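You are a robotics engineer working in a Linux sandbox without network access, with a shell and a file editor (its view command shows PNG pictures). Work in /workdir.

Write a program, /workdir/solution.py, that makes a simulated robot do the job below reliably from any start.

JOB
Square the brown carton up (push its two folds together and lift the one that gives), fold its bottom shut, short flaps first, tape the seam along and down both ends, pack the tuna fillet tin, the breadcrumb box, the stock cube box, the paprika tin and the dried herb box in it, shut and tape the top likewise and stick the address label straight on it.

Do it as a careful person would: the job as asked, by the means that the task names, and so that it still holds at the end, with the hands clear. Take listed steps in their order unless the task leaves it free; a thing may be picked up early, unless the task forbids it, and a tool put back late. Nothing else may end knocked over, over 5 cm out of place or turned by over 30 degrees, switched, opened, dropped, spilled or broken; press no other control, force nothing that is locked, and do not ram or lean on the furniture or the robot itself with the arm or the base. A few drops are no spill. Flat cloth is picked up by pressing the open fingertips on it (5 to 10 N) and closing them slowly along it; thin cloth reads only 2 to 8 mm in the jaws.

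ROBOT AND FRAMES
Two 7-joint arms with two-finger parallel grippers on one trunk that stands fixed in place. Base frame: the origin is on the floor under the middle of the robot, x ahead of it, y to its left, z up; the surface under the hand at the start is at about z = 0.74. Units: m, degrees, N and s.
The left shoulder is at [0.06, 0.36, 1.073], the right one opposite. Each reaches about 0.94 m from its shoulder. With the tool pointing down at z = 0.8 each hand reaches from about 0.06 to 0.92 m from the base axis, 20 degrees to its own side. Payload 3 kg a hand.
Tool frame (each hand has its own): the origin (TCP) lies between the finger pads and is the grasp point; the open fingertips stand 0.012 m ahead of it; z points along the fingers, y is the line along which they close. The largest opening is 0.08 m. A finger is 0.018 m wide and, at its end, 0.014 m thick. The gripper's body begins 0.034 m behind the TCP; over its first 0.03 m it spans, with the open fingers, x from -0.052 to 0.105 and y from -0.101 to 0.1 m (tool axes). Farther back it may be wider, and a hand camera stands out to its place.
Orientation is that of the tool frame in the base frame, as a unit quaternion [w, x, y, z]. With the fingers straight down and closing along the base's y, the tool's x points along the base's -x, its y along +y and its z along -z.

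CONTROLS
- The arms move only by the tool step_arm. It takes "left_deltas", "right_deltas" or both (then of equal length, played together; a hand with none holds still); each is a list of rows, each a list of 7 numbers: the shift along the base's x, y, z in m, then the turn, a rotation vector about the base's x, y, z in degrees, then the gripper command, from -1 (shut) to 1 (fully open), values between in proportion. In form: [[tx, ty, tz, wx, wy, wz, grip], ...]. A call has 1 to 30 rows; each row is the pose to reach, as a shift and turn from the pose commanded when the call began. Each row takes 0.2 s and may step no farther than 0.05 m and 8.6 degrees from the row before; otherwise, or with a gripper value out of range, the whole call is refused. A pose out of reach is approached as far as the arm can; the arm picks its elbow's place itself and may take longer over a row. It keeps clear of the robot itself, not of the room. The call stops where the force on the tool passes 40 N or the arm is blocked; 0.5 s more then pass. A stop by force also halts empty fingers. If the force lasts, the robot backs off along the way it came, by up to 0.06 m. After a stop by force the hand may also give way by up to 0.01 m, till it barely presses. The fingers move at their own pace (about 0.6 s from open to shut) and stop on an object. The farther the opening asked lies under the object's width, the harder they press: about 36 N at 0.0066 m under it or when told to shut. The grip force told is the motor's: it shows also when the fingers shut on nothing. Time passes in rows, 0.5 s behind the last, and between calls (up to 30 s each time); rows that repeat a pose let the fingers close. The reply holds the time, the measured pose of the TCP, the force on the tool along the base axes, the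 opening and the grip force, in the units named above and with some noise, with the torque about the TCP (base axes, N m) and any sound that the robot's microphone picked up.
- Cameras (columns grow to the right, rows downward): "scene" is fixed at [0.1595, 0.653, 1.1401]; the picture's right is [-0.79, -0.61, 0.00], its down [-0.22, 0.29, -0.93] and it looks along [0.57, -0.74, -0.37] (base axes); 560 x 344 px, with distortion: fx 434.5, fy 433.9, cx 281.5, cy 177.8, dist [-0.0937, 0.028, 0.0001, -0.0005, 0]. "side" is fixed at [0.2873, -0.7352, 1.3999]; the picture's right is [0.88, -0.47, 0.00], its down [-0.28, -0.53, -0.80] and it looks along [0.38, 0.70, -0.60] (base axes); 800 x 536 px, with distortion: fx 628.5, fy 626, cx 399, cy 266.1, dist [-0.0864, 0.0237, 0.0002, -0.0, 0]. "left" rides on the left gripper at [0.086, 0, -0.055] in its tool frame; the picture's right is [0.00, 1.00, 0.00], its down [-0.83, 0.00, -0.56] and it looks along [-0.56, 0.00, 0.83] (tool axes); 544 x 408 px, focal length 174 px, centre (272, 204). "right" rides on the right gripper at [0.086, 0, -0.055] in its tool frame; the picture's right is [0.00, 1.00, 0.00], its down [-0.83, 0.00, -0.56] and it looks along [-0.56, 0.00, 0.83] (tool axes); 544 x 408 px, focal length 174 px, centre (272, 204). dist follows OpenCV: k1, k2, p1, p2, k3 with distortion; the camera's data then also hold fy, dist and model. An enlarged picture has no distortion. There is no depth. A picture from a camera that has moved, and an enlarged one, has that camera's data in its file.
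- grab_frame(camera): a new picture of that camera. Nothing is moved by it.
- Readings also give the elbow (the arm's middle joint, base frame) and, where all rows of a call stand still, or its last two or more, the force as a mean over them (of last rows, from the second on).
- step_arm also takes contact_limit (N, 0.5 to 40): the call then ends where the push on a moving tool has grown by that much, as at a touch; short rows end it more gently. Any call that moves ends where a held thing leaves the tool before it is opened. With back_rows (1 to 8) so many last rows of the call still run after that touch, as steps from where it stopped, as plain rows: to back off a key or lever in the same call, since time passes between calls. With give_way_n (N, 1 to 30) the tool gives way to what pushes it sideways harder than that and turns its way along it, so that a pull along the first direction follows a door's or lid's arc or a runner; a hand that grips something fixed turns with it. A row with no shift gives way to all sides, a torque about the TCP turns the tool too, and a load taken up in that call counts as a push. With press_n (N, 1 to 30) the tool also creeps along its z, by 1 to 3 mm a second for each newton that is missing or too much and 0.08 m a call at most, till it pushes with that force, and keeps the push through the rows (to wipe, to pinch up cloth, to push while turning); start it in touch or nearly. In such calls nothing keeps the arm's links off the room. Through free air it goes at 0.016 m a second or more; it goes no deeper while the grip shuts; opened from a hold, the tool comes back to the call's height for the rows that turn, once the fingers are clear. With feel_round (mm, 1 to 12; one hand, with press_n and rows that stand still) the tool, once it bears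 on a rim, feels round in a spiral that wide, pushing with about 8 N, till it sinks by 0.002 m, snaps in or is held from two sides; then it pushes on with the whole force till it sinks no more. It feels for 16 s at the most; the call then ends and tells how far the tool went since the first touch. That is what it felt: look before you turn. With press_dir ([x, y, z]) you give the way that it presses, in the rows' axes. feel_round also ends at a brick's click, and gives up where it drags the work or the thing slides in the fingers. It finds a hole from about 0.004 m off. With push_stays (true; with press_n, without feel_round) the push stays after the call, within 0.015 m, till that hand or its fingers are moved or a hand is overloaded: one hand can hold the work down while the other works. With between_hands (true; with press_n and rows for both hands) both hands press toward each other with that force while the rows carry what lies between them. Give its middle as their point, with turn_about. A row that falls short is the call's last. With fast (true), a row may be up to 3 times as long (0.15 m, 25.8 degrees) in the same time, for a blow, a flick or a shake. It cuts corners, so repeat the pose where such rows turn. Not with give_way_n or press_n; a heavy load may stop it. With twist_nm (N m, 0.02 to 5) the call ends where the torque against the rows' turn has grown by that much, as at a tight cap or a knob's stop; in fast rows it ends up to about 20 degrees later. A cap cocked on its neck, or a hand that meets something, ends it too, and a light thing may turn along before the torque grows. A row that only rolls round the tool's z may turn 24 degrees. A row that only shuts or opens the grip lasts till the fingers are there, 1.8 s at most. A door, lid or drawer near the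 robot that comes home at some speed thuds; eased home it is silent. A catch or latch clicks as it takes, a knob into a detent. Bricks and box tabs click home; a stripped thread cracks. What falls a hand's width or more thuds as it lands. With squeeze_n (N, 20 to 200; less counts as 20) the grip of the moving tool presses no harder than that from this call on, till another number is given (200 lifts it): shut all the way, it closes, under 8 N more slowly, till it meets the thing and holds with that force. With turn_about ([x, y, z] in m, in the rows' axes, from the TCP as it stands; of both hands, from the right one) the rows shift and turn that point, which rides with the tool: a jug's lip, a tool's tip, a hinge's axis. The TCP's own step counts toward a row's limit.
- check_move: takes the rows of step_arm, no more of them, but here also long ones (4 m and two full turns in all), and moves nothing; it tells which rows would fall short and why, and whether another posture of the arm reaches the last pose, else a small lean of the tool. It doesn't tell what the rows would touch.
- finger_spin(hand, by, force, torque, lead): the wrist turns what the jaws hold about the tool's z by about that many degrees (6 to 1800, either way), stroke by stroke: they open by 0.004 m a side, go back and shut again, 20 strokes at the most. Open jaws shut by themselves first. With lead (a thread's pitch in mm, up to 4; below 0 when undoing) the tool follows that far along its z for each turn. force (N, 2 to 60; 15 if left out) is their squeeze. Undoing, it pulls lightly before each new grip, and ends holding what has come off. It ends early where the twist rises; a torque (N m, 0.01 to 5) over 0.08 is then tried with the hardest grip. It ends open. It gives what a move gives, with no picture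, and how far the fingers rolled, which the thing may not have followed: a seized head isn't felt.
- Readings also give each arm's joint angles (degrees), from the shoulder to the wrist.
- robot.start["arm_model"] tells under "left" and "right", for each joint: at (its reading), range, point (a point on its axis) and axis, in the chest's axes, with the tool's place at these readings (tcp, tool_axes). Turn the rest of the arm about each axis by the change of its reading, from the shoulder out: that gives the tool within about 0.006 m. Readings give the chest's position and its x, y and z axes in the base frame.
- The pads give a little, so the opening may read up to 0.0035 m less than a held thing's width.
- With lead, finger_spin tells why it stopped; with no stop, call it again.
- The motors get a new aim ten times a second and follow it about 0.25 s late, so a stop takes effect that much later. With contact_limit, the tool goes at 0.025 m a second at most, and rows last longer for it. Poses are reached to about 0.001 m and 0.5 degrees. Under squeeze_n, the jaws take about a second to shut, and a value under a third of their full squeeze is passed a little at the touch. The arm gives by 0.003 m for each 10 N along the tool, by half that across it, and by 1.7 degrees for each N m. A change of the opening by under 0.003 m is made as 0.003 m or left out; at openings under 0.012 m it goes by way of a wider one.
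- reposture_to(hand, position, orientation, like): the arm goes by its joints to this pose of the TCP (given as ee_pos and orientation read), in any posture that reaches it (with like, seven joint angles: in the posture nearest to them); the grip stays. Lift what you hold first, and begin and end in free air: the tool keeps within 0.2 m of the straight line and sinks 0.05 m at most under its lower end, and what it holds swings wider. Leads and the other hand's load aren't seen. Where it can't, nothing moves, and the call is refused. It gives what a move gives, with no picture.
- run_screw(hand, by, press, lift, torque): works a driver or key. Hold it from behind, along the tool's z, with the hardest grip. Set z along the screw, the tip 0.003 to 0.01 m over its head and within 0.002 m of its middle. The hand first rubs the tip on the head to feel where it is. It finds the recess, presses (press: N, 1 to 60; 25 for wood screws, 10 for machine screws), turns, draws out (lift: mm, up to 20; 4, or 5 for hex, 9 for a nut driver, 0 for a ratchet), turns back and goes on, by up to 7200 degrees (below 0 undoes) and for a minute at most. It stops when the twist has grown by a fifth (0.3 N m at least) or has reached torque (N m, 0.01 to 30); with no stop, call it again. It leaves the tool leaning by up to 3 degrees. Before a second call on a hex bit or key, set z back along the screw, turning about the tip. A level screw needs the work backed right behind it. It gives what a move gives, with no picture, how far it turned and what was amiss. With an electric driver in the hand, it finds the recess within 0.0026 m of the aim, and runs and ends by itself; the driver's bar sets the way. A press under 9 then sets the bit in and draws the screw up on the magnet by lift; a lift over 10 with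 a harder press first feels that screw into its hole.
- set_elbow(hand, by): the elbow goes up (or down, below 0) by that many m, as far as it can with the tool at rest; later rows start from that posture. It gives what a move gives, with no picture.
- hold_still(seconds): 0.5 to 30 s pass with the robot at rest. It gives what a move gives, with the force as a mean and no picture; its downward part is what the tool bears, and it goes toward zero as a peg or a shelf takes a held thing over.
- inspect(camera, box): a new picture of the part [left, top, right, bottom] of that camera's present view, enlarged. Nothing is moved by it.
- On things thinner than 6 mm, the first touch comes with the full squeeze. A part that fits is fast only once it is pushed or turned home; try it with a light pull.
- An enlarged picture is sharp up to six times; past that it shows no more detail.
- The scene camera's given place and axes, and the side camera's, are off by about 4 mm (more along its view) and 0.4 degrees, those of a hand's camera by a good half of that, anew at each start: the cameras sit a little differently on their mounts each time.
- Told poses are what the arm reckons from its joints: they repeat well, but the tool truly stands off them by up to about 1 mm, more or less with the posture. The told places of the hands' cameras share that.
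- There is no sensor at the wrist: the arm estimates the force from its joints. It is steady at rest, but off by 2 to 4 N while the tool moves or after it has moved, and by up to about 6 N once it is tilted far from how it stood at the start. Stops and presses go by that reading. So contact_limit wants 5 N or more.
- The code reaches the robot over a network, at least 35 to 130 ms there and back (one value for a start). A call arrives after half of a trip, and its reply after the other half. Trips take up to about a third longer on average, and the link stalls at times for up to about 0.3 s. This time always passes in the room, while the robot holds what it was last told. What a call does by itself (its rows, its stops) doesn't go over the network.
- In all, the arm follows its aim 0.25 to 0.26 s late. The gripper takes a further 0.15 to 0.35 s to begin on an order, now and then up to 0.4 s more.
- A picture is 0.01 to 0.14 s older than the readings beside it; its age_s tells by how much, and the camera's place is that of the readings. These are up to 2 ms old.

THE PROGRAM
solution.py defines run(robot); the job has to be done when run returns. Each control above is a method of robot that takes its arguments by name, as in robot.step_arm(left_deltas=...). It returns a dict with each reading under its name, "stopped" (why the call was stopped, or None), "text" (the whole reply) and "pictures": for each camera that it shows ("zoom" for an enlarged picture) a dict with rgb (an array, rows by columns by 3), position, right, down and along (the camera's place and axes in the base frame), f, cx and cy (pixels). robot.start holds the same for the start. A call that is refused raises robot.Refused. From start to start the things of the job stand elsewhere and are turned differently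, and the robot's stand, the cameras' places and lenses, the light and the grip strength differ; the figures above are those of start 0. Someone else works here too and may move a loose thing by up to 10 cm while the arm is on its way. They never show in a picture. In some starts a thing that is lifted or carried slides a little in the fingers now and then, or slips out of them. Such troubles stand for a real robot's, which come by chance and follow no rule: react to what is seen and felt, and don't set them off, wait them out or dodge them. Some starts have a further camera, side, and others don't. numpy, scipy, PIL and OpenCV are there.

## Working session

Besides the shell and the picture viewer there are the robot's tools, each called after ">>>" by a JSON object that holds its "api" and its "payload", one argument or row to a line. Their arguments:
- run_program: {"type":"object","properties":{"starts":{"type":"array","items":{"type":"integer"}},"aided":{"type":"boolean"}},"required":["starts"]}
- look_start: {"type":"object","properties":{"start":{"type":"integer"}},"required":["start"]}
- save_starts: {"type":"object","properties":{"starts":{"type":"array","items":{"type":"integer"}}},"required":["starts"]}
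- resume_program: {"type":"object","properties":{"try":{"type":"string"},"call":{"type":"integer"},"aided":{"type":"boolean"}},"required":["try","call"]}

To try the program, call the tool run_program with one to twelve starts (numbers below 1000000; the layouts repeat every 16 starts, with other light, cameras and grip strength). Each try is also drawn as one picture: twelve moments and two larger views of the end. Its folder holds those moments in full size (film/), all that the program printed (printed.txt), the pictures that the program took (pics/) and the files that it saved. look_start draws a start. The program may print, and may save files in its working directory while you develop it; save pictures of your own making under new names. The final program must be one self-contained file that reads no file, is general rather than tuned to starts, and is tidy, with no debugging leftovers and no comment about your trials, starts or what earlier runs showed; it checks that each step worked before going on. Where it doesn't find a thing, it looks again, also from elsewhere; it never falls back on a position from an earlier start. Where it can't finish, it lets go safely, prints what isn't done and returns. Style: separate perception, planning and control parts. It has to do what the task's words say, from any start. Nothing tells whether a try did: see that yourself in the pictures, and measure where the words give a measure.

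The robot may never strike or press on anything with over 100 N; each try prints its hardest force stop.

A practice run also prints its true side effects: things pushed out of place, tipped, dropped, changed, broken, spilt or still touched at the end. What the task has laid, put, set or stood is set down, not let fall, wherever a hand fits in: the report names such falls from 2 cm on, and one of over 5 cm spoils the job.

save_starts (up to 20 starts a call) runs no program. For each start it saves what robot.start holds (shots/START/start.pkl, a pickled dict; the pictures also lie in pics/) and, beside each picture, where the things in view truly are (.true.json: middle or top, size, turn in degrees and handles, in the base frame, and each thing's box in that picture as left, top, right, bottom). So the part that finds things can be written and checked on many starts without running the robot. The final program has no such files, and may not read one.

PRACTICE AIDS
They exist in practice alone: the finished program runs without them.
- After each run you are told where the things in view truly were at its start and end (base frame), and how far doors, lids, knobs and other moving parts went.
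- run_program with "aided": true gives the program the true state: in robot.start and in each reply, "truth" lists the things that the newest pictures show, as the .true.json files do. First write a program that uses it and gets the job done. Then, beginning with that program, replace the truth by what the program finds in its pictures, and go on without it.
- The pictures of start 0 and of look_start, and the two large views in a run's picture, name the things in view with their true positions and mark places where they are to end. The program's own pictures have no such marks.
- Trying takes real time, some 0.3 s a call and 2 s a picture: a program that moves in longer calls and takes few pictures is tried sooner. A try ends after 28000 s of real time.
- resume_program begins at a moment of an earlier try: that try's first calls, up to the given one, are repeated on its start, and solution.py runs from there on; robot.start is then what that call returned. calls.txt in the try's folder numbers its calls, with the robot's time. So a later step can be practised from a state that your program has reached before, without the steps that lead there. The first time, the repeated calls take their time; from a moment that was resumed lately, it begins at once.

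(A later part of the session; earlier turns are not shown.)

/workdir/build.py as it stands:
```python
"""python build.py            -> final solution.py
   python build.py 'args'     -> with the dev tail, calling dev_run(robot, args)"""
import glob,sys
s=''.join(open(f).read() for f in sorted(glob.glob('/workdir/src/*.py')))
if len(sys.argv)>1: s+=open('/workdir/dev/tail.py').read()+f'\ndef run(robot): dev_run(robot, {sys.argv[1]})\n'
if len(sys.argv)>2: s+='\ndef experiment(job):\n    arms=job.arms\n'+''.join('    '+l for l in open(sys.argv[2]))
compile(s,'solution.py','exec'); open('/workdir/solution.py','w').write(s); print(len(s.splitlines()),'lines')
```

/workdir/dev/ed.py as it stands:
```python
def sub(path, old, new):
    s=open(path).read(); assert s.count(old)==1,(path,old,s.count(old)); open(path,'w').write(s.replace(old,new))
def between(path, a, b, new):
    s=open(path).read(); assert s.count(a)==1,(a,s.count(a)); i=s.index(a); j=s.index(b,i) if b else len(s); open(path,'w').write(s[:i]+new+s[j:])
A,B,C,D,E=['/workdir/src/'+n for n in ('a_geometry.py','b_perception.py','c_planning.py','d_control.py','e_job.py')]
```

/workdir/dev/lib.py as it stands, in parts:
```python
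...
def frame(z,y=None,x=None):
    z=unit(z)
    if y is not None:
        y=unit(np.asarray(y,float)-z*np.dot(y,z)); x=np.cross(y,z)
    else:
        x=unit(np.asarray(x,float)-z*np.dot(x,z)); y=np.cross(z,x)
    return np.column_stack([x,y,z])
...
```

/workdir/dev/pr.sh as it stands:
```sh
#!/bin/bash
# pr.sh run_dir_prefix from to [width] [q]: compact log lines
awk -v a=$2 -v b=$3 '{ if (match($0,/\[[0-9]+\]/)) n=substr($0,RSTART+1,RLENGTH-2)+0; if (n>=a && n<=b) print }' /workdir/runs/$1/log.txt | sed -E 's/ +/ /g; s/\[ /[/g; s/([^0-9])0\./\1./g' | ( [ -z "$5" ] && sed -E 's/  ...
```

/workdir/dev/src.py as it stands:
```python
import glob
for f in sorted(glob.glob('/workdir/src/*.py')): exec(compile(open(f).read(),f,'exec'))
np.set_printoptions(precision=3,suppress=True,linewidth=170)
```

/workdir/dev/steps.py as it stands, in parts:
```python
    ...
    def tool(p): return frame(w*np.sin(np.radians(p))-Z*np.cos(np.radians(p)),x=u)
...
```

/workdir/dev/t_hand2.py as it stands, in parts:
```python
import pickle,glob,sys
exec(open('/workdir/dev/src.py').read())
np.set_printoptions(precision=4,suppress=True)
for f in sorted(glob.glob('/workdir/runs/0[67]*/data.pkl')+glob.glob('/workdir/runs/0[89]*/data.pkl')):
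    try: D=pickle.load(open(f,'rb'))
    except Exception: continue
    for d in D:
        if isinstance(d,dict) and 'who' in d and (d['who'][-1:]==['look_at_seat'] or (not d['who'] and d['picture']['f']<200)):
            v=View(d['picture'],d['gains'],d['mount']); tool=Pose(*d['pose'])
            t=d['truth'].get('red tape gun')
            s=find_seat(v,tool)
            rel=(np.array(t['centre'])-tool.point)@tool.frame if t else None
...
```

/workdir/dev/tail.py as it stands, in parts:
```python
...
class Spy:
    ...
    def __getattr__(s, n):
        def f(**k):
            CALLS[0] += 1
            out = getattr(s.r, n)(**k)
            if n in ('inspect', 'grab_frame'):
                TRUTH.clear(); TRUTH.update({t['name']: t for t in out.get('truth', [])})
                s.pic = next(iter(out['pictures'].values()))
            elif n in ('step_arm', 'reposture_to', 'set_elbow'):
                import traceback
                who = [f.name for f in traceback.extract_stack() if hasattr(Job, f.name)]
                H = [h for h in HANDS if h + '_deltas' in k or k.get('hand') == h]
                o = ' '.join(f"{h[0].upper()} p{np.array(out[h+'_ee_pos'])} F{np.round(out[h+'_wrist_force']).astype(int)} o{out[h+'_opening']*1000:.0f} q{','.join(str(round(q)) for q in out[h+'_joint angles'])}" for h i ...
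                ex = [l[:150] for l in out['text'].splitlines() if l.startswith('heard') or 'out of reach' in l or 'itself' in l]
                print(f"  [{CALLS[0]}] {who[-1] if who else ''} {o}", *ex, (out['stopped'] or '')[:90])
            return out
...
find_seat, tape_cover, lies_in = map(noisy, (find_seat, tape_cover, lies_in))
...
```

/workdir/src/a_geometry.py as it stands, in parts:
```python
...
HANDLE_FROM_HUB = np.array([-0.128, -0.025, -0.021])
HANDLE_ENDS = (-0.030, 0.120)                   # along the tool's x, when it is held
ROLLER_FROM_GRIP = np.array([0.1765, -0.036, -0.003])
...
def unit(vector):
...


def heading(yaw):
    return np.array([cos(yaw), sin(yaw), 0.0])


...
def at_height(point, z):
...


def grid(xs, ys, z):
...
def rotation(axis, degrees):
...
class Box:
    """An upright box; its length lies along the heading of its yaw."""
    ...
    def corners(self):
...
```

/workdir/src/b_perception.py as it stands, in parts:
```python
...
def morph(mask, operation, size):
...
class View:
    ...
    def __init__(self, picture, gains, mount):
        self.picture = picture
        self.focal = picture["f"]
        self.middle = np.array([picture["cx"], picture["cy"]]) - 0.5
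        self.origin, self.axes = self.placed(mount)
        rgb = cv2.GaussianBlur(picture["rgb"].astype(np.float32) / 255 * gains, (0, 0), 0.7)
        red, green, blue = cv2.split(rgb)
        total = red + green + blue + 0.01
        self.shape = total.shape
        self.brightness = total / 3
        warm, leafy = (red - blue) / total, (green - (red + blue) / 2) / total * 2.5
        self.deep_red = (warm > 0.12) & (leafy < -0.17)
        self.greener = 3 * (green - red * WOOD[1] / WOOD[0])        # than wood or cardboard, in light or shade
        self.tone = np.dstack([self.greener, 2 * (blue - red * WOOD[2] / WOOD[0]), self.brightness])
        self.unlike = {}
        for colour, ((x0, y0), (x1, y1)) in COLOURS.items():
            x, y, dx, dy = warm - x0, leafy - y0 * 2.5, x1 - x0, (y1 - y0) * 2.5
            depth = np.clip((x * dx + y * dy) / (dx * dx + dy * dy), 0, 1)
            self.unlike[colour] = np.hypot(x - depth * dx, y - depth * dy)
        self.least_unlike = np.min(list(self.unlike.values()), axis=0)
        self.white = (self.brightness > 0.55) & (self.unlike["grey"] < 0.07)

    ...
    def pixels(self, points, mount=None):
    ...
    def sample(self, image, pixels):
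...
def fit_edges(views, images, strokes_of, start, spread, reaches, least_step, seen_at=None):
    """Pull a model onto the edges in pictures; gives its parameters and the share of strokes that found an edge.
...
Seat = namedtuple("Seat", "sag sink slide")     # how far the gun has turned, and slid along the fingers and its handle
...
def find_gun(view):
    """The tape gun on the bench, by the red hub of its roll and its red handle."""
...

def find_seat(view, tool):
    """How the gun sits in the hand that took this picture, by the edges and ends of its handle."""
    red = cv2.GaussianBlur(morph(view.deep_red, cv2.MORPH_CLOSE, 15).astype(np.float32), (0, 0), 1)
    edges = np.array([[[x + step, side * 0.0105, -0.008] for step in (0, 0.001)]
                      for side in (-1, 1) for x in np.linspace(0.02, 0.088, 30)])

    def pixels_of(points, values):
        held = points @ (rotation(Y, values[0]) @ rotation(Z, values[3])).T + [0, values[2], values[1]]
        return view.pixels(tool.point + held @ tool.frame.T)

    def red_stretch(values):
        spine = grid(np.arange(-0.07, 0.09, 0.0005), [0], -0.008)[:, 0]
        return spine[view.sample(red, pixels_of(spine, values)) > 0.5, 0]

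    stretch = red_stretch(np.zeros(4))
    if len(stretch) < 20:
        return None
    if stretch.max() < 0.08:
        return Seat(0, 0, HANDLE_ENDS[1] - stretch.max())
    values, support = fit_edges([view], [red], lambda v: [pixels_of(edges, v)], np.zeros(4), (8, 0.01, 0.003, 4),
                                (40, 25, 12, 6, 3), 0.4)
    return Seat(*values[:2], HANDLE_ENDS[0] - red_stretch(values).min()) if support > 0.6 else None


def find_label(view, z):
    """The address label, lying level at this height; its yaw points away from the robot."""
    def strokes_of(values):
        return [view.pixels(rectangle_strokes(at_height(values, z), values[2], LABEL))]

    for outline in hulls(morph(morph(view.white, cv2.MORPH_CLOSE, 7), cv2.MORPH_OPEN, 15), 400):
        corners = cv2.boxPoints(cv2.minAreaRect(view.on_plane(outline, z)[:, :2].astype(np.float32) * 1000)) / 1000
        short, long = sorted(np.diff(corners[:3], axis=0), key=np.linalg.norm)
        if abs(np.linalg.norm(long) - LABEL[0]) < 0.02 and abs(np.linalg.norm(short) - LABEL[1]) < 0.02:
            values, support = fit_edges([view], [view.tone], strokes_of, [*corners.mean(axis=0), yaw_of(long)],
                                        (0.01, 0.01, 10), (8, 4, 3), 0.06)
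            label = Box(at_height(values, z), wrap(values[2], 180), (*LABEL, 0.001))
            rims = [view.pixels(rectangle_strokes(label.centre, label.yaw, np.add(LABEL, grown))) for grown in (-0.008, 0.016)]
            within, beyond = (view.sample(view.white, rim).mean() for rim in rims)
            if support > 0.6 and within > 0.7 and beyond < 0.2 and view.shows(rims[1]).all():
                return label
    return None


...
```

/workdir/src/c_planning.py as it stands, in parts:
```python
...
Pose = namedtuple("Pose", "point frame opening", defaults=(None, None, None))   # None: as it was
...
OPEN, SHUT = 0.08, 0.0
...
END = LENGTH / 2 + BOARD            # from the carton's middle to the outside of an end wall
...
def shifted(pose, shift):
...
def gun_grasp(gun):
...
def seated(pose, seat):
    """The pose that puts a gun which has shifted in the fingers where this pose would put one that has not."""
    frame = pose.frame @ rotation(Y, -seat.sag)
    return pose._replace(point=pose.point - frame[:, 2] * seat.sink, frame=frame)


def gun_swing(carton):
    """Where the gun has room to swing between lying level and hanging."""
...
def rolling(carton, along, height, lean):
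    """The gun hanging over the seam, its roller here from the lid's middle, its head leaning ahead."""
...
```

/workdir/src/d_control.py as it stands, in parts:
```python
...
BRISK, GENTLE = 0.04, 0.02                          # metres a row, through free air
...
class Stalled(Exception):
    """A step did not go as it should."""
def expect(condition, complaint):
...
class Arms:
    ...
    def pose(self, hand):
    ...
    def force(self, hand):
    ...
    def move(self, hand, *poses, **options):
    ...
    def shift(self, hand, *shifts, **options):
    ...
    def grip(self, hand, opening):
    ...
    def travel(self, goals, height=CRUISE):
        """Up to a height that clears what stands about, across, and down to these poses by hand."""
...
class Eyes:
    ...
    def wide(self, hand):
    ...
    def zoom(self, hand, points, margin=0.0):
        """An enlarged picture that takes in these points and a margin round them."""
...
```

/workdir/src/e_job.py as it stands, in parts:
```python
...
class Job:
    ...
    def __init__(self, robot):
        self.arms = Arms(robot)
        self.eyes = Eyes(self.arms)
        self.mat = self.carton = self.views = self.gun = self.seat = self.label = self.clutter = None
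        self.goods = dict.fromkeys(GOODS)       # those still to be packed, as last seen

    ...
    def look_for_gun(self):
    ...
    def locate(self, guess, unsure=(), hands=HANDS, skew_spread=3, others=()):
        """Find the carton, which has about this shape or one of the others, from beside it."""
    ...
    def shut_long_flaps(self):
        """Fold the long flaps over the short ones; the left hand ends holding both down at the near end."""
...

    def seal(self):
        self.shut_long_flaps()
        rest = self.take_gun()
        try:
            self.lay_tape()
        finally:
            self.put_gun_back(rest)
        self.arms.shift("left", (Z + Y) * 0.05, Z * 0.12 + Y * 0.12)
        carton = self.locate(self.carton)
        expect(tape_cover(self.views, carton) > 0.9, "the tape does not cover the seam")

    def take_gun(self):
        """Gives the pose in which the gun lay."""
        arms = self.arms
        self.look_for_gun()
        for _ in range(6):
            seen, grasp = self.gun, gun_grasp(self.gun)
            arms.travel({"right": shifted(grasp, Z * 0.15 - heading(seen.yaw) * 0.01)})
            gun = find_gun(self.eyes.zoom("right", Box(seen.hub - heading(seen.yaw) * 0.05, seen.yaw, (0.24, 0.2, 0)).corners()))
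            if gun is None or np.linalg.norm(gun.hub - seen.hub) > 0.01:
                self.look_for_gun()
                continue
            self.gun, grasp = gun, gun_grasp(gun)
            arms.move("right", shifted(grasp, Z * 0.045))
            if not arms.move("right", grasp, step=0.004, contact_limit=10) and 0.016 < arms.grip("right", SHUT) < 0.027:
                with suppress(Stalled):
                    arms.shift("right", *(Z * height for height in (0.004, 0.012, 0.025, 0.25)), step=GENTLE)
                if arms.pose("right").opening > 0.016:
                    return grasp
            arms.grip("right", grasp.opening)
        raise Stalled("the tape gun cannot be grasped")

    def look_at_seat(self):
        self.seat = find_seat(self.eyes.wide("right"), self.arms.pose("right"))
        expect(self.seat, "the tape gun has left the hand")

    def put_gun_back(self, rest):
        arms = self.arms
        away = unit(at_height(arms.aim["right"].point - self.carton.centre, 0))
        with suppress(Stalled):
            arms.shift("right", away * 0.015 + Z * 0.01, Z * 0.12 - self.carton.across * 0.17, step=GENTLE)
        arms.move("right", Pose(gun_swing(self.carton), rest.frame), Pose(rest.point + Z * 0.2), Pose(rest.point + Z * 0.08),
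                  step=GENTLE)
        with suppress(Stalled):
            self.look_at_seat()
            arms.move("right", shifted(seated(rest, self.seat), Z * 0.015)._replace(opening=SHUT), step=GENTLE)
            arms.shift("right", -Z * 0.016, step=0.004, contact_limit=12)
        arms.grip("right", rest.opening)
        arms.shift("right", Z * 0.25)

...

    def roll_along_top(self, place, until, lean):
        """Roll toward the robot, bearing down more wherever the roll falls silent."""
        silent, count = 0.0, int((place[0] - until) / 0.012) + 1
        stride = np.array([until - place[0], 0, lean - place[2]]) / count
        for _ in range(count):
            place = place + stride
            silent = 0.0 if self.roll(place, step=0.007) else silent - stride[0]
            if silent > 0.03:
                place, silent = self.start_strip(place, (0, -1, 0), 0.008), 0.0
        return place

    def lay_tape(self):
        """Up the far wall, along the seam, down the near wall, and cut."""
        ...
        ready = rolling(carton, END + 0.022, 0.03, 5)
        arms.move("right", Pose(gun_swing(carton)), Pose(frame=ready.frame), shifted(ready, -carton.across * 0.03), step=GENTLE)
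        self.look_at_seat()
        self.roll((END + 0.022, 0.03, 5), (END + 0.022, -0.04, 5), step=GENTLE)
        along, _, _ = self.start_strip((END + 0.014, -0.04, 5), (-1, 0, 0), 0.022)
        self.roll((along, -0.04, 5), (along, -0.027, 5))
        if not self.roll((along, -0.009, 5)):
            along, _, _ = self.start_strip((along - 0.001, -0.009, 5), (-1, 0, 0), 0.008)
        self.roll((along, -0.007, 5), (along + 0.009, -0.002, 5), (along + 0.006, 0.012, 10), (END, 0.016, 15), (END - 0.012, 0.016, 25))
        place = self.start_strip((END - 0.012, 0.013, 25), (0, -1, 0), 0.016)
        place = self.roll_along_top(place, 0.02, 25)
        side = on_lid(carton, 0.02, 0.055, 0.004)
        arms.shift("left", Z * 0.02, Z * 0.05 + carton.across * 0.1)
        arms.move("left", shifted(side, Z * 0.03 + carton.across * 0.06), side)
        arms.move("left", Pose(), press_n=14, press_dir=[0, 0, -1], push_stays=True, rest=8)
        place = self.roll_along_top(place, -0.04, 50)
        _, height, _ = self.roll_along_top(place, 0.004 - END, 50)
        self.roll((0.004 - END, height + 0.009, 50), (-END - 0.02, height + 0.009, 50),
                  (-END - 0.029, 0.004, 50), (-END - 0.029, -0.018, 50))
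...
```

View /workdir/v/a.png

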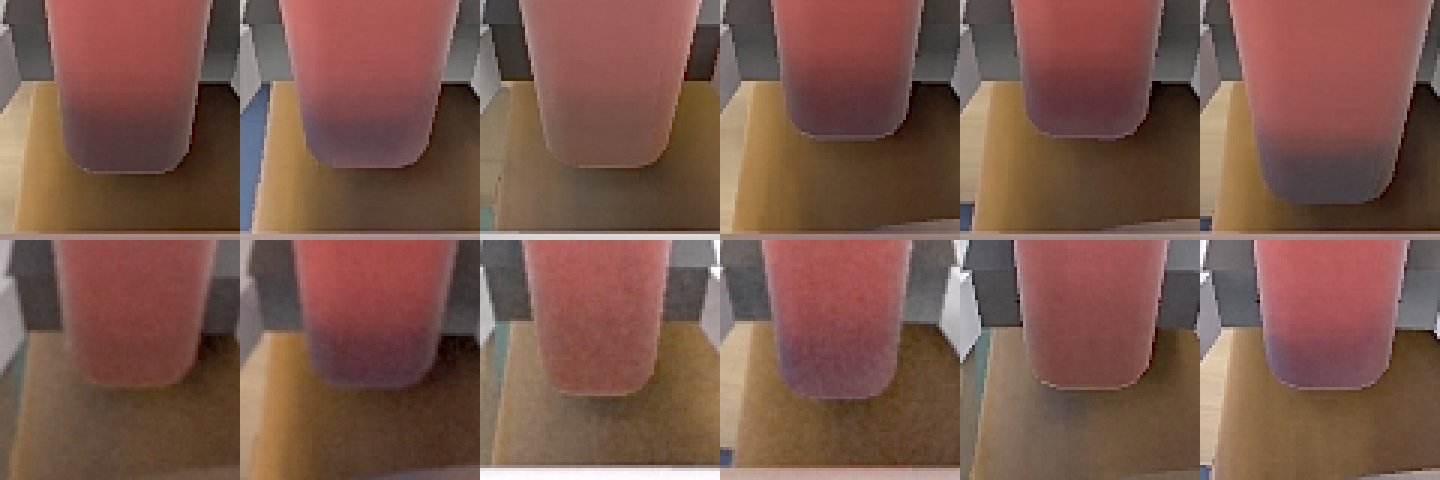

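```bash
cd /workdir; cat > dev/e.py <<'E'
exec(open('/workdir/dev/ed.py').read())
between(B,'def find_seat(','def find_label(','''def find_seat(view, tool):
    """How the gun sits in the hand that took this picture, by the edges and ends of its handle."""
    red = cv2.GaussianBlur(morph(view.deep_red, cv2.MORPH_CLOSE, 15).astype(np.float32), (0, 0), 1)
    edges = np.array([[[x + step, side * 0.0105, -0.008] for step in (0, 0.001)]
                      for side in (-1, 1) for x in np.linspace(0.02, 0.088, 30)])
    stations = np.arange(-0.055, 0.09, 0.0005)

    def pixels_of(points, values):
        held = points @ (rotation(Y, values[0]) @ rotation(Z, values[3])).T + [0, values[2], values[1]]
        return view.pixels(tool.point + held @ tool.frame.T)

    def along_handle(image, values):
        return view.sample(image, pixels_of(grid(stations, np.linspace(-0.004, 0.004, 7), -0.0105), values)).mean(axis=1)

    shown = stations[along_handle(red, np.zeros(4)) > 0.5]
    if len(shown) < 20:
        return None
    if shown.max() < 0.08:
        return Seat(0, 0, HANDLE_ENDS[1] - shown.max())
    values, support = fit_edges([view], [red], lambda v: [pixels_of(edges, v)], np.zeros(4), (8, 0.01, 0.003, 4),
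                                (40, 25, 12, 6, 3), 0.4)
    leafy = along_handle(view.leafy, values)[stations < 0.01]
    front = stations[5 + np.argmax(leafy[:-10] - leafy[10:])]
    return Seat(*values[:2], HANDLE_ENDS[0] - front) if support > 0.6 else None


''')
sub(B,"        self.deep_red = (warm > 0.12) & (leafy < -0.17)\n","        self.leafy, self.deep_red = leafy, (warm > 0.12) & (leafy < -0.17)\n")
E
python dev/e.py; python dev/t_hand2.py
```

```text
073_start14 1 [-2.0383 -0.0054 -0.019 ] true rel [-0.038   0.0169 -0.0021] 0.057
073_start14 3 [-1.2851 -0.0052 -0.016 ] true rel [-0.0376  0.0173 -0.0029] 0.0536
073_start14 5 [ 4.8751 -0.0038 -0.0095] true rel [-0.0382  0.017   0.0016] 0.0477
073_start14 8 [ 5.312  -0.0047 -0.0125] true rel [-0.0387  0.0172  0.0015] 0.0512
073_start14 11 [ 5.5308 -0.0045 -0.011 ] true rel [-0.0378  0.0184  0.0012] 0.0488
073_start14 24 [ 4.7149 -0.0055 -0.014 ] true rel [-0.0388  0.0171  0.0011] 0.0528
074_start14 5 [-1.6918 -0.0057 -0.017 ] true rel [-0.0384  0.0173 -0.0026] 0.0554
074_start14 7 [ 6.6602 -0.0046 -0.011 ] true rel [-0.0385  0.0175  0.0022] 0.0495
074_start14 9 [-0.782  -0.0055 -0.017 ] true rel [-0.0383  0.0173 -0.002 ] 0.0553
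074_start14 14 [-1.6723 -0.0054 -0.0205] true rel [-0.0346  0.0173 -0.0023] 0.0551
074_start14 16 [ 4.3749 -0.0044 -0.015 ] true rel [-0.035   0.0173  0.0006] 0.05
074_start14 18 [-1.0327 -0.0055 -0.0205] true rel [-0.0355  0.0173 -0.0018] 0.056
074_start14 23 [-1.3879 -0.001  -0.0195] true rel [-0.0354  0.0178  0.0023] 0.0549
074_start14 25 [-0.8836 -0.0006 -0.019 ] true rel [-0.036   0.0171  0.0026] 0.055
074_start14 27 [-1.2525 -0.0012 -0.0205] true rel [-0.0353  0.0177  0.0026] 0.0558
074_start14 32 [-0.8268 -0.0097 -0.035 ] true rel [-0.0369  0.0175 -0.0069] 0.0719
074_start14 34 [ 3.077  -0.0092 -0.0345] true rel [-0.0366  0.017  -0.0048] 0.0711
074_start14 36 [-0.369  -0.0098 -0.036 ] true rel [-0.0368  0.0176 -0.0067] 0.0728
074_start14 41 [-0.6765 -0.0132 -0.0325] true rel [-0.0349  0.0177 -0.0111] 0.0674
074_start14 43 [ 4.1806 -0.0131 -0.0335] true rel [-0.0359  0.0174 -0.009 ] 0.0694
074_start14 45 [ 0.1379 -0.0133 -0.0355] true rel [-0.0355  0.0174 -0.011 ] 0.071
074_start14 50 [-0.9697  0.0035 -0.0195] true rel [-0.0349  0.0176  0.0069] 0.0544
074_start14 52 [-0.417   0.0043 -0.0175] true rel [-0.0352  0.0174  0.007 ] 0.0527
074_start14 54 [-0.9574  0.0033 -0.02  ] true rel [-0.035   0.0166  0.0071] 0.055
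075_start0 100 [ 2.0351 -0.0019 -0.02  ] true rel [-0.0339  0.0172  0.0017] 0.0539
075_start0 149 [-0.0833 -0.0044 -0.026 ] true rel [-0.0336  0.0168  0.0036] 0.0596
076_start1 103 [-0.3963  0.0033 -0.0165] true rel [-0.0416  0.0176  0.0034] 0.0581
076_start1 119 [0.     0.     0.0755] true rel None None
076_start1 151 [-0.9011  0.0017 -0.019 ] true rel [-0.0408  0.0175  0.0028] 0.0598
076_start1 171 [-0.0267  0.003  -0.012 ] true rel [-0.0429  0.0183  0.0021] 0.0549
076_start1 204 [ 0.9429  0.0034 -0.0185] true rel [-0.0408  0.0173  0.0052] 0.0593
076_start1 225 [ 1.7658  0.0038 -0.014 ] true rel [-0.0423  0.0181  0.005 ] 0.0563
076_start12 155 [-0.1515  0.0017 -0.016 ] true rel [-0.0376  0.0175  0.0032] 0.0536
076_start12 203 [-1.0644  0.0007 -0.0185] true rel [-0.0383  0.0181  0.0026] 0.0568
```

```bash
cd /workdir; cat > dev/e.py <<'E'
exec(open('/workdir/dev/ed.py').read())
sub(A,"HANDLE_ENDS = (-0.030, 0.120) ","HANDLE_ENDS = (-0.012, 0.120) ")
sub(B,"HANDLE_ENDS[0] - front) if","max(HANDLE_ENDS[0] - front, 0)) if")
sub(C,"return pose._replace(point=pose.point - frame[:, 2] * seat.sink, frame=frame)",
      "return pose._replace(point=pose.point + pose.frame[:, 0] * seat.slide - frame[:, 2] * seat.sink, frame=frame)")
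sub(E,"self.mat = self.carton = self.views = self.gun = self.seat = self.label = self.clutter = None\n",
      "self.mat = self.carton = self.views = self.label = self.clutter = None\n        self.gun = self.gun_home = self.seat = None\n")
between(E,'    def seal(self):','    def roll_along_top(','''    def seal(self):
        self.shut_long_flaps()
        self.take_gun()
        try:
            self.lay_tape()
        finally:
            self.put_gun_back()
        self.arms.shift("left", (Z + Y) * 0.05, Z * 0.12 + Y * 0.12)
        carton = self.locate(self.carton)
        expect(tape_cover(self.views, carton) > 0.9, "the tape does not cover the seam")
        self.gun, self.gun_home = self.gun_home, None

    def take_gun(self):
        arms = self.arms
        self.look_for_gun()
        for _ in range(6):
            seen, grasp = self.gun, gun_grasp(self.gun)
            arms.travel({"right": shifted(grasp, Z * 0.15 - heading(seen.yaw) * 0.01)})
            gun = find_gun(self.eyes.zoom("right", Box(seen.hub - heading(seen.yaw) * 0.05, seen.yaw, (0.24, 0.2, 0)).corners()))
            if gun is None or np.linalg.norm(gun.hub - seen.hub) > 0.01:
                self.look_for_gun()
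                continue
            self.gun, grasp = gun, gun_grasp(gun)
            arms.move("right", shifted(grasp, Z * 0.045))
            if not arms.move("right", grasp, step=0.004, contact_limit=10) and 0.016 < arms.grip("right", SHUT) < 0.027:
                self.gun_home = self.gun_home or gun
                with suppress(Stalled):
                    arms.shift("right", *(Z * height for height in (0.004, 0.012, 0.025, 0.25)), step=GENTLE)
                if arms.pose("right").opening > 0.016:
                    return
            arms.grip("right", grasp.opening)
        raise Stalled("the tape gun cannot be grasped")

    def look_at_seat(self):
        self.seat = find_seat(self.eyes.wide("right"), self.arms.pose("right"))
        return self.seat

    def check_seat(self):
        expect(self.look_at_seat() and self.seat.slide < 0.025, "the tape gun has slipped")

    def put_gun_back(self):
        arms, rest = self.arms, gun_grasp(self.gun_home)
        away = unit(at_height(arms.aim["right"].point - self.carton.centre, 0))
        with suppress(Stalled):
            arms.shift("right", away * 0.015 + Z * 0.01, Z * 0.12 - self.carton.across * 0.17, step=GENTLE)
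        arms.move("right", Pose(gun_swing(self.carton) + Z * 0.03, rest.frame), step=GENTLE)
        place = seated(rest, self.look_at_seat() or Seat(0, 0, 0))._replace(opening=SHUT)
        with suppress(Stalled):
            arms.move("right", shifted(place, Z * 0.27), shifted(place, Z * 0.02), step=GENTLE)
            arms.move("right", shifted(place, -Z * 0.001), step=0.004, contact_limit=12)
        arms.grip("right", rest.opening)
        arms.shift("right", Z * 0.25)

    def roll(self, *places, step=0.005):
        """Take the roller through these places; tells whether tape came off the roll."""
        self.arms.move("right", *(seated(rolling(self.carton, *place), self.seat) for place in places), step=step, turn=4)
        expect("thud" not in self.arms.heard, "the tape gun has slipped")
        return "rip" in self.arms.heard

    def start_strip(self, place, inward, depth):
        """Ease the roller against the card until it lays tape or bears down firmly; gives the place to roll on from."""
        for travelled in np.arange(0, depth, 0.002):
            if self.roll(np.add(place, np.multiply(inward, travelled))):
                return np.add(place, np.multiply(inward, travelled + 0.001))
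            if self.arms.force("right")[2] > 5:
                return np.add(place, np.multiply(inward, travelled - 0.001))
        raise Stalled("the tape does not take")

''')
sub(E,'''        self.look_at_seat()
        self.roll((END + 0.022, 0.03, 5), (END''','''        self.check_seat()
        self.roll((END + 0.022, 0.03, 5), (END''')
sub(E,'''        self.roll((along, -0.007, 5), (along + 0.009, -0.002, 5), (along + 0.006, 0.012, 10), (END, 0.016, 15), (END - 0.012, 0.016, 25))
        place = self.start_strip((END - 0.012, 0.013, 25), (0, -1, 0), 0.016)
''','''        self.roll((along, -0.007, 5), (along + 0.009, -0.002, 5))
        self.check_seat()
        self.roll((along + 0.006, 0.013, 10), (END, 0.017, 15), (END - 0.012, 0.017, 25))
        place = self.start_strip((END - 0.012, 0.015, 25), (0, -1, 0), 0.022)
''')
s=open('/workdir/dev/tail.py').read()
s=s.replace("o{out[h+'_opening']*1000:.0f} q","o{out[h+'_opening']*1000:.0f} g{out[h+'_grasp_force']:.0f} q")
open('/workdir/dev/tail.py','w').write(s)
E
python dev/e.py; python build.py 'first=0,last=99'; dev/pr.sh 076_start12 155 200 120
```

```text
1906 lines
 find_seat [155] [-.151 .002]
 [156] roll R p[.791 -.333 1.049] F[1 4 0] o22 
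 [157] roll R p[.783 -.333 1.048] F[1 2 0] o22 
 [158] roll R p[.781 -.333 1.049] F[1 2 -2] o22 
 [159] roll R p[.779 -.333 1.049] F[3 4 -1] o22 
 [160] roll R p[.777 -.333 1.049] F[3 4 1] o22 
 [161] roll R p[.775 -.333 1.049] F[6 3 -1] o22 heard: rip 
 [162] roll R p[.775 -.333 1.062] F[6 4 -1] o22 
 [163] roll R p[.775 -.333 1.08 ] F[5 4 -3] o22 heard: rip 
 [164] roll R p[.695 -.336 1.101] F[2 4 -1] o22 
 [165] roll R p[.695 -.336 1.099] F[2 4 4] o22 heard: rip 
 [166] roll R p[.683 -.336 1.098] F[3 3 6] o22 
 [167] roll R p[.671 -.336 1.098] F[2 4 6] o22 heard: rip 
 [168] roll R p[.66 -.336 1.098] F[2 2 7] o22 
 [169] roll R p[.648 -.337 1.098] F[2 3 6] o22 heard: rip 
 [170] roll R p[.636 -.337 1.098] F[2 4 7] o22 heard: rip 
 [171] roll R p[.625 -.338 1.098] F[1 5 8] o22 
 [172] roll R p[.613 -.338 1.098] F[1 5 8] o22 heard: rip 
 [173] lay_tape L p[.56 -.229 .968] F[0 5 -2] o60 
 [174] lay_tape L p[.653 -.275 .929] F[2 3 -1] o60 
 [175] lay_tape L p[.653 -.275 .926] F[-3 2 14] o60 
 [176] roll R p[.585 -.339 1.093] F[3 4 4] o22 heard: rip 
 [177] roll R p[.559 -.34 1.088] F[1 4 2] o22 
 [178] roll R p[.533 -.341 1.081] F[1 4 4] o22 heard: rip 
 [179] roll R p[.508 -.342 1.073] F[4 4 3] o22 heard: rip 
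 [180] roll R p[.483 -.343 1.063] F[0 4 5] o22 
 [181] roll R p[.471 -.343 1.063] F[1 4 2] o22 
 [182] roll R p[.46 -.343 1.063] F[2 3 2] o22 heard: rip 
 [183] roll R p[.448 -.344 1.063] F[0 4 3] o22 
 [184] roll R p[.437 -.344 1.063] F[1 4 1] o22 
 [185] roll R p[.425 -.344 1.063] F[1 3 3] o22 
 [186] roll R p[.425 -.344 1.063] F[1 3 3] o22 
 [187] roll R p[.425 -.345 1.062] F[3 1 5] o22 heard: rip 
 [188] roll R p[.413 -.345 1.061] F[2 3 6] o22 
 [189] roll R p[.38 -.346 1.033] F[0 4 1] o22 
 [190] roll R p[.389 -.346 1.033] F[0 5 -1] o22 
 [191] roll R p[.39 -.346 1.032] F[0 4 0] o22 
 [192] roll R p[.392 -.345 1.033] F[1 5 -1] o22 
 [193] roll R p[.394 -.346 1.033] F[0 3 -1] o22 
 [194] roll R p[.396 -.346 1.033] F[-4 2 2] o22 heard: rip 
 [195] roll R p[.396 -.345 1.009] F[-2 3 1] o22 heard: rip, rip 
 [196] roll R p[.406 -.345 1.016] F[-3 3 -1] o22 
 [197] roll R p[.417 -.345 1.022] F[-4 4 0] o22 
 [198] roll R p[.428 -.344 1.028] F[-5 4 3] o22 heard: snap 
 [199] roll R p[.394 -.346 1.028] F[0 4 -1] o22 
 [200] put_gun_back R p[.399 -.515 1.148] F[2 4 1] o22 
```

```bash
cd /workdir; cat > dev/e.py <<'E'
exec(open('/workdir/dev/ed.py').read())
sub(E,"self.gun = self.gun_home = self.seat = None","self.gun = self.gun_home = self.seat = self.hanging = None")
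sub(E,'''"the tape gun has slipped")

    def put_gun_back''','''"the tape gun has slipped")
        self.hanging = self.arms.force("right")

    def put_gun_back''')
sub(E,'if self.arms.force("right")[2] > 5:','if (self.arms.force("right") - self.hanging)[2] > 10:')
E
python dev/e.py; python build.py 'first=0,last=99'
```

```text
1907 lines
```

>>> {"api": "run_program", "payload": {
  "starts": [1,5],
  "aided": true
}}

```text
start 1: the program ran to its end; ended at 957 s after 458 calls; force stops 1, the hardest at 40 N; side effects: none; picture: runs/077_start1/film.png
truly, at the start (base frame, m): brown carton middle [0.673, -0.21, 0.744], turned -84.0 degrees; tuna fillet tin middle [0.571, 0.124, 0.753], turned -96.0 degrees; brown carton inside top [0.634, -0.214, 0.82], turned -84.0 degrees; breadcrumb box middle [0.705, 0.108, 0.756], turned -94.0 degrees; stock cube box middle [0.563, -0.001, 0.752], turned -91.0 degrees; paprika tin middle [0.633, 0.008, 0.755], turned -75.0 degrees; dried herb box middle [0.736, 0.013, 0.753], turned -85.0 degrees; address label middle [0.839, 0.1, 0.815], turned -114.0 degrees; slim hot pepper tuna can middle [0.605, 0.263, 0.768], turned -65.0 degrees; brown carton back bottom flap middle [0.605, -0.368, 0.753], turned to 0.0 degrees (shut 90.0, open 0.0); brown carton right bottom flap middle [0.612, -0.402, 0.746], turned to -0.0 degrees (shut 90.0, open 0.0); slim sweet corn tuna can middle [0.688, 0.263, 0.768], turned -65.0 degrees; slim sweet corn tuna can middle [0.605, 0.345, 0.768], turned -125.0 degrees; brown carton front bottom flap middle [0.59, -0.219, 0.744], turned to 0.0 degrees (shut 90.0, open 0.0); brown carton back wall middle [0.688, -0.36, 0.753], turned to 178.0 degrees (shut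 90.0, open 0.0); brown carton left bottom flap middle [0.59, -0.183, 0.75], turned to 0.0 degrees (shut 90.0, open 0.0)
truly, at the end (base frame, m): brown carton middle [0.64, -0.216, 0.789], turned 1.0 degrees; tuna fillet tin middle [0.688, -0.293, 0.763], turned -179.0 degrees; brown carton inside top [0.641, -0.292, 0.75], turned 1.0 degrees; breadcrumb box middle [0.588, -0.293, 0.766], turned 180.0 degrees; stock cube box middle [0.637, -0.344, 0.757], turned 0.0 degrees; paprika tin middle [0.644, -0.304, 0.793], turned -91.0 degrees; dried herb box middle [0.636, -0.239, 0.758], turned -180.0 degrees; address label middle [0.638, -0.259, 0.837], turned -90.0 degrees; red tape gun middle [0.7, -0.651, 0.769], turned 12.0 degrees; stepped side middle [0.735, 0.51, 0.835], turned 0.0 degrees; stepped side middle [0.735, 0.465, 0.835], turned 0.0 degrees; red plug middle [0.576, -0.775, 0.746], turned -90.0 degrees; header sign middle [0.735, 0.42, 0.778], turned -180.0 degrees; brown carton back top flap middle [0.636, -0.331, 0.835], turned to 89.9 degrees (shut 90.0, open 0.0); panel rest middle [0.735, 0.465, 0.75], turned -90.0 degrees; brown carton back wall middle [0.636, -0.369, 0.789], turned to 88.1 degrees (shut 90.0, open 0.0)
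truly, parts that move: brown carton back bottom flap turns from 90 (shut) to 0 (open) degrees: 0 at the start, -87.2 to 90.3 on the way, 90 at the end; brown carton right bottom flap turns from 90 (shut) to 0 (open) degrees: -0 at the start, -0 to 121.2 on the way, 89.7 at the end; brown carton front bottom flap turns from 90 (shut) to 0 (open) degrees: 0 at the start, -88.4 to 90.3 on the way, 90 at the end; brown carton back wall turns from 90 (shut) to 0 (open) degrees: 178 at the start, 45 to 178 on the way, 88.1 at the end; brown carton left bottom flap turns from 90 (shut) to 0 (open) degrees: 0 at the start, 0 to 119.1 on the way, 89.7 at the end; brown carton right wall turns from 90 (shut) to 0 (open) degrees: 2 at the start, 2 to 135 on the way, 91.9 at the end; brown carton left wall turns from 90 (shut) to 0 (open) degrees: 2 at the start, 2 to 92 on the way, 91.9 at the end; brown carton left top flap turns from 90 (shut) to 0 (open) degrees: 0 at the start, 0 to 121 on the way, 89.8 at the end
[332] Could not shut and tape the top: stopped in row 12 (right hand): the force on the tool passed its limit at 40 N (the readings are from after the stop); the commanded pose is now the measured one.
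[458] FINISHED 458

start 5: the program ran to its end; ended at 1050 s after 477 calls; force stops 2, the hardest at 40 N; side effects: none; picture: runs/077_start5/film.png
truly, at the start (base frame, m): brown carton middle [0.621, -0.209, 0.744], turned -83.0 degrees; tuna fillet tin middle [0.585, 0.136, 0.753], turned -82.0 degrees; brown carton inside top [0.582, -0.214, 0.82], turned -83.0 degrees; breadcrumb box middle [0.678, 0.098, 0.756], turned -71.0 degrees; stock cube box middle [0.554, 0.002, 0.752], turned 50.0 degrees; paprika tin middle [0.643, -0.012, 0.755], turned 77.0 degrees; dried herb box middle [0.71, -0.005, 0.753], turned -88.0 degrees; address label middle [0.796, 0.097, 0.815], turned -109.0 degrees; brown carton back bottom flap middle [0.557, -0.368, 0.753], turned to 0.0 degrees (shut 90.0, open 0.0); brown carton back wall middle [0.64, -0.357, 0.753], turned to 178.0 degrees (shut 90.0, open 0.0); brown carton right bottom flap middle [0.566, -0.402, 0.746], turned to -0.0 degrees (shut 90.0, open 0.0); slim hot pepper tuna can middle [0.605, 0.263, 0.768], turned -65.0 degrees; brown carton back top flap middle [0.724, -0.346, 0.753], turned to 0.0 degrees (shut 90.0, open 0.0); slim sweet corn tuna can middle [0.688, 0.263, 0.768], turned -65.0 degrees; brown carton front bottom flap middle [0.538, -0.219, 0.744], turned to 0.0 degrees (shut 90.0, open 0.0); slim sweet corn tuna can middle [0.605, 0.345, 0.768], turned -125.0 degrees
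truly, at the end (base frame, m): brown carton middle [0.637, -0.218, 0.789], turned 2.0 degrees; tuna fillet tin middle [0.692, -0.294, 0.763], turned 2.0 degrees; brown carton inside top [0.639, -0.295, 0.75], turned 2.0 degrees; breadcrumb box middle [0.582, -0.297, 0.765], turned 2.0 degrees; stock cube box middle [0.639, -0.345, 0.759], turned 0.0 degrees; paprika tin middle [0.643, -0.306, 0.794], turned 92.0 degrees; dried herb box middle [0.636, -0.244, 0.758], turned -178.0 degrees; address label middle [0.634, -0.265, 0.837], turned -88.0 degrees; red tape gun middle [0.69, -0.564, 0.769], turned 10.0 degrees; stepped side middle [0.735, 0.51, 0.835], turned 0.0 degrees; stepped side middle [0.735, 0.465, 0.835], turned 0.0 degrees; header sign middle [0.735, 0.42, 0.778], turned -180.0 degrees; red plug middle [0.576, -0.775, 0.746], turned -90.0 degrees; brown carton back top flap middle [0.635, -0.334, 0.835], turned to 90.0 degrees (shut 90.0, open 0.0); panel rest middle [0.735, 0.465, 0.75], turned -90.0 degrees; brown carton back wall middle [0.636, -0.372, 0.789], turned to 87.7 degrees (shut 90.0, open 0.0)
truly, parts that move: brown carton back bottom flap turns from 90 (shut) to 0 (open) degrees: 0 at the start, -86 to 90.3 on the way, 90 at the end; brown carton back wall turns from 90 (shut) to 0 (open) degrees: 178 at the start, 45 to 178 on the way, 87.7 at the end; brown carton right bottom flap turns from 90 (shut) to 0 (open) degrees: -0 at the start, -0 to 118.6 on the way, 89.7 at the end; brown carton back top flap turns from 90 (shut) to 0 (open) degrees: 0 at the start, -160.9 to 90.3 on the way, 90 at the end; brown carton front bottom flap turns from 90 (shut) to 0 (open) degrees: 0 at the start, -87.8 to 90.3 on the way, 90 at the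 end; brown carton left wall turns from 90 (shut) to 0 (open) degrees: 2 at the start, 2 to 135 on the way, 92.3 at the end; brown carton left top flap turns from 90 (shut) to 0 (open) degrees: 0 at the start, 0 to 117.9 on the way, 89.9 at the end; brown carton front top flap turns from 90 (shut) to 0 (open) degrees: 0 at the start, -162.6 to 90.2 on the way, 90.2 at the end
[336] Could not shut and tape the top: stopped in row 12 (right hand): the force on the tool passed its limit at 40 N (the readings are from after the stop); the commanded pose is now the measured one.
[350] Could not shut and tape the top: stopped in row 12 (right hand): the force on the tool passed its limit at 40 N (the readings are from after the stop); the commanded pose is now the measured one.
[477] FINISHED 477
```

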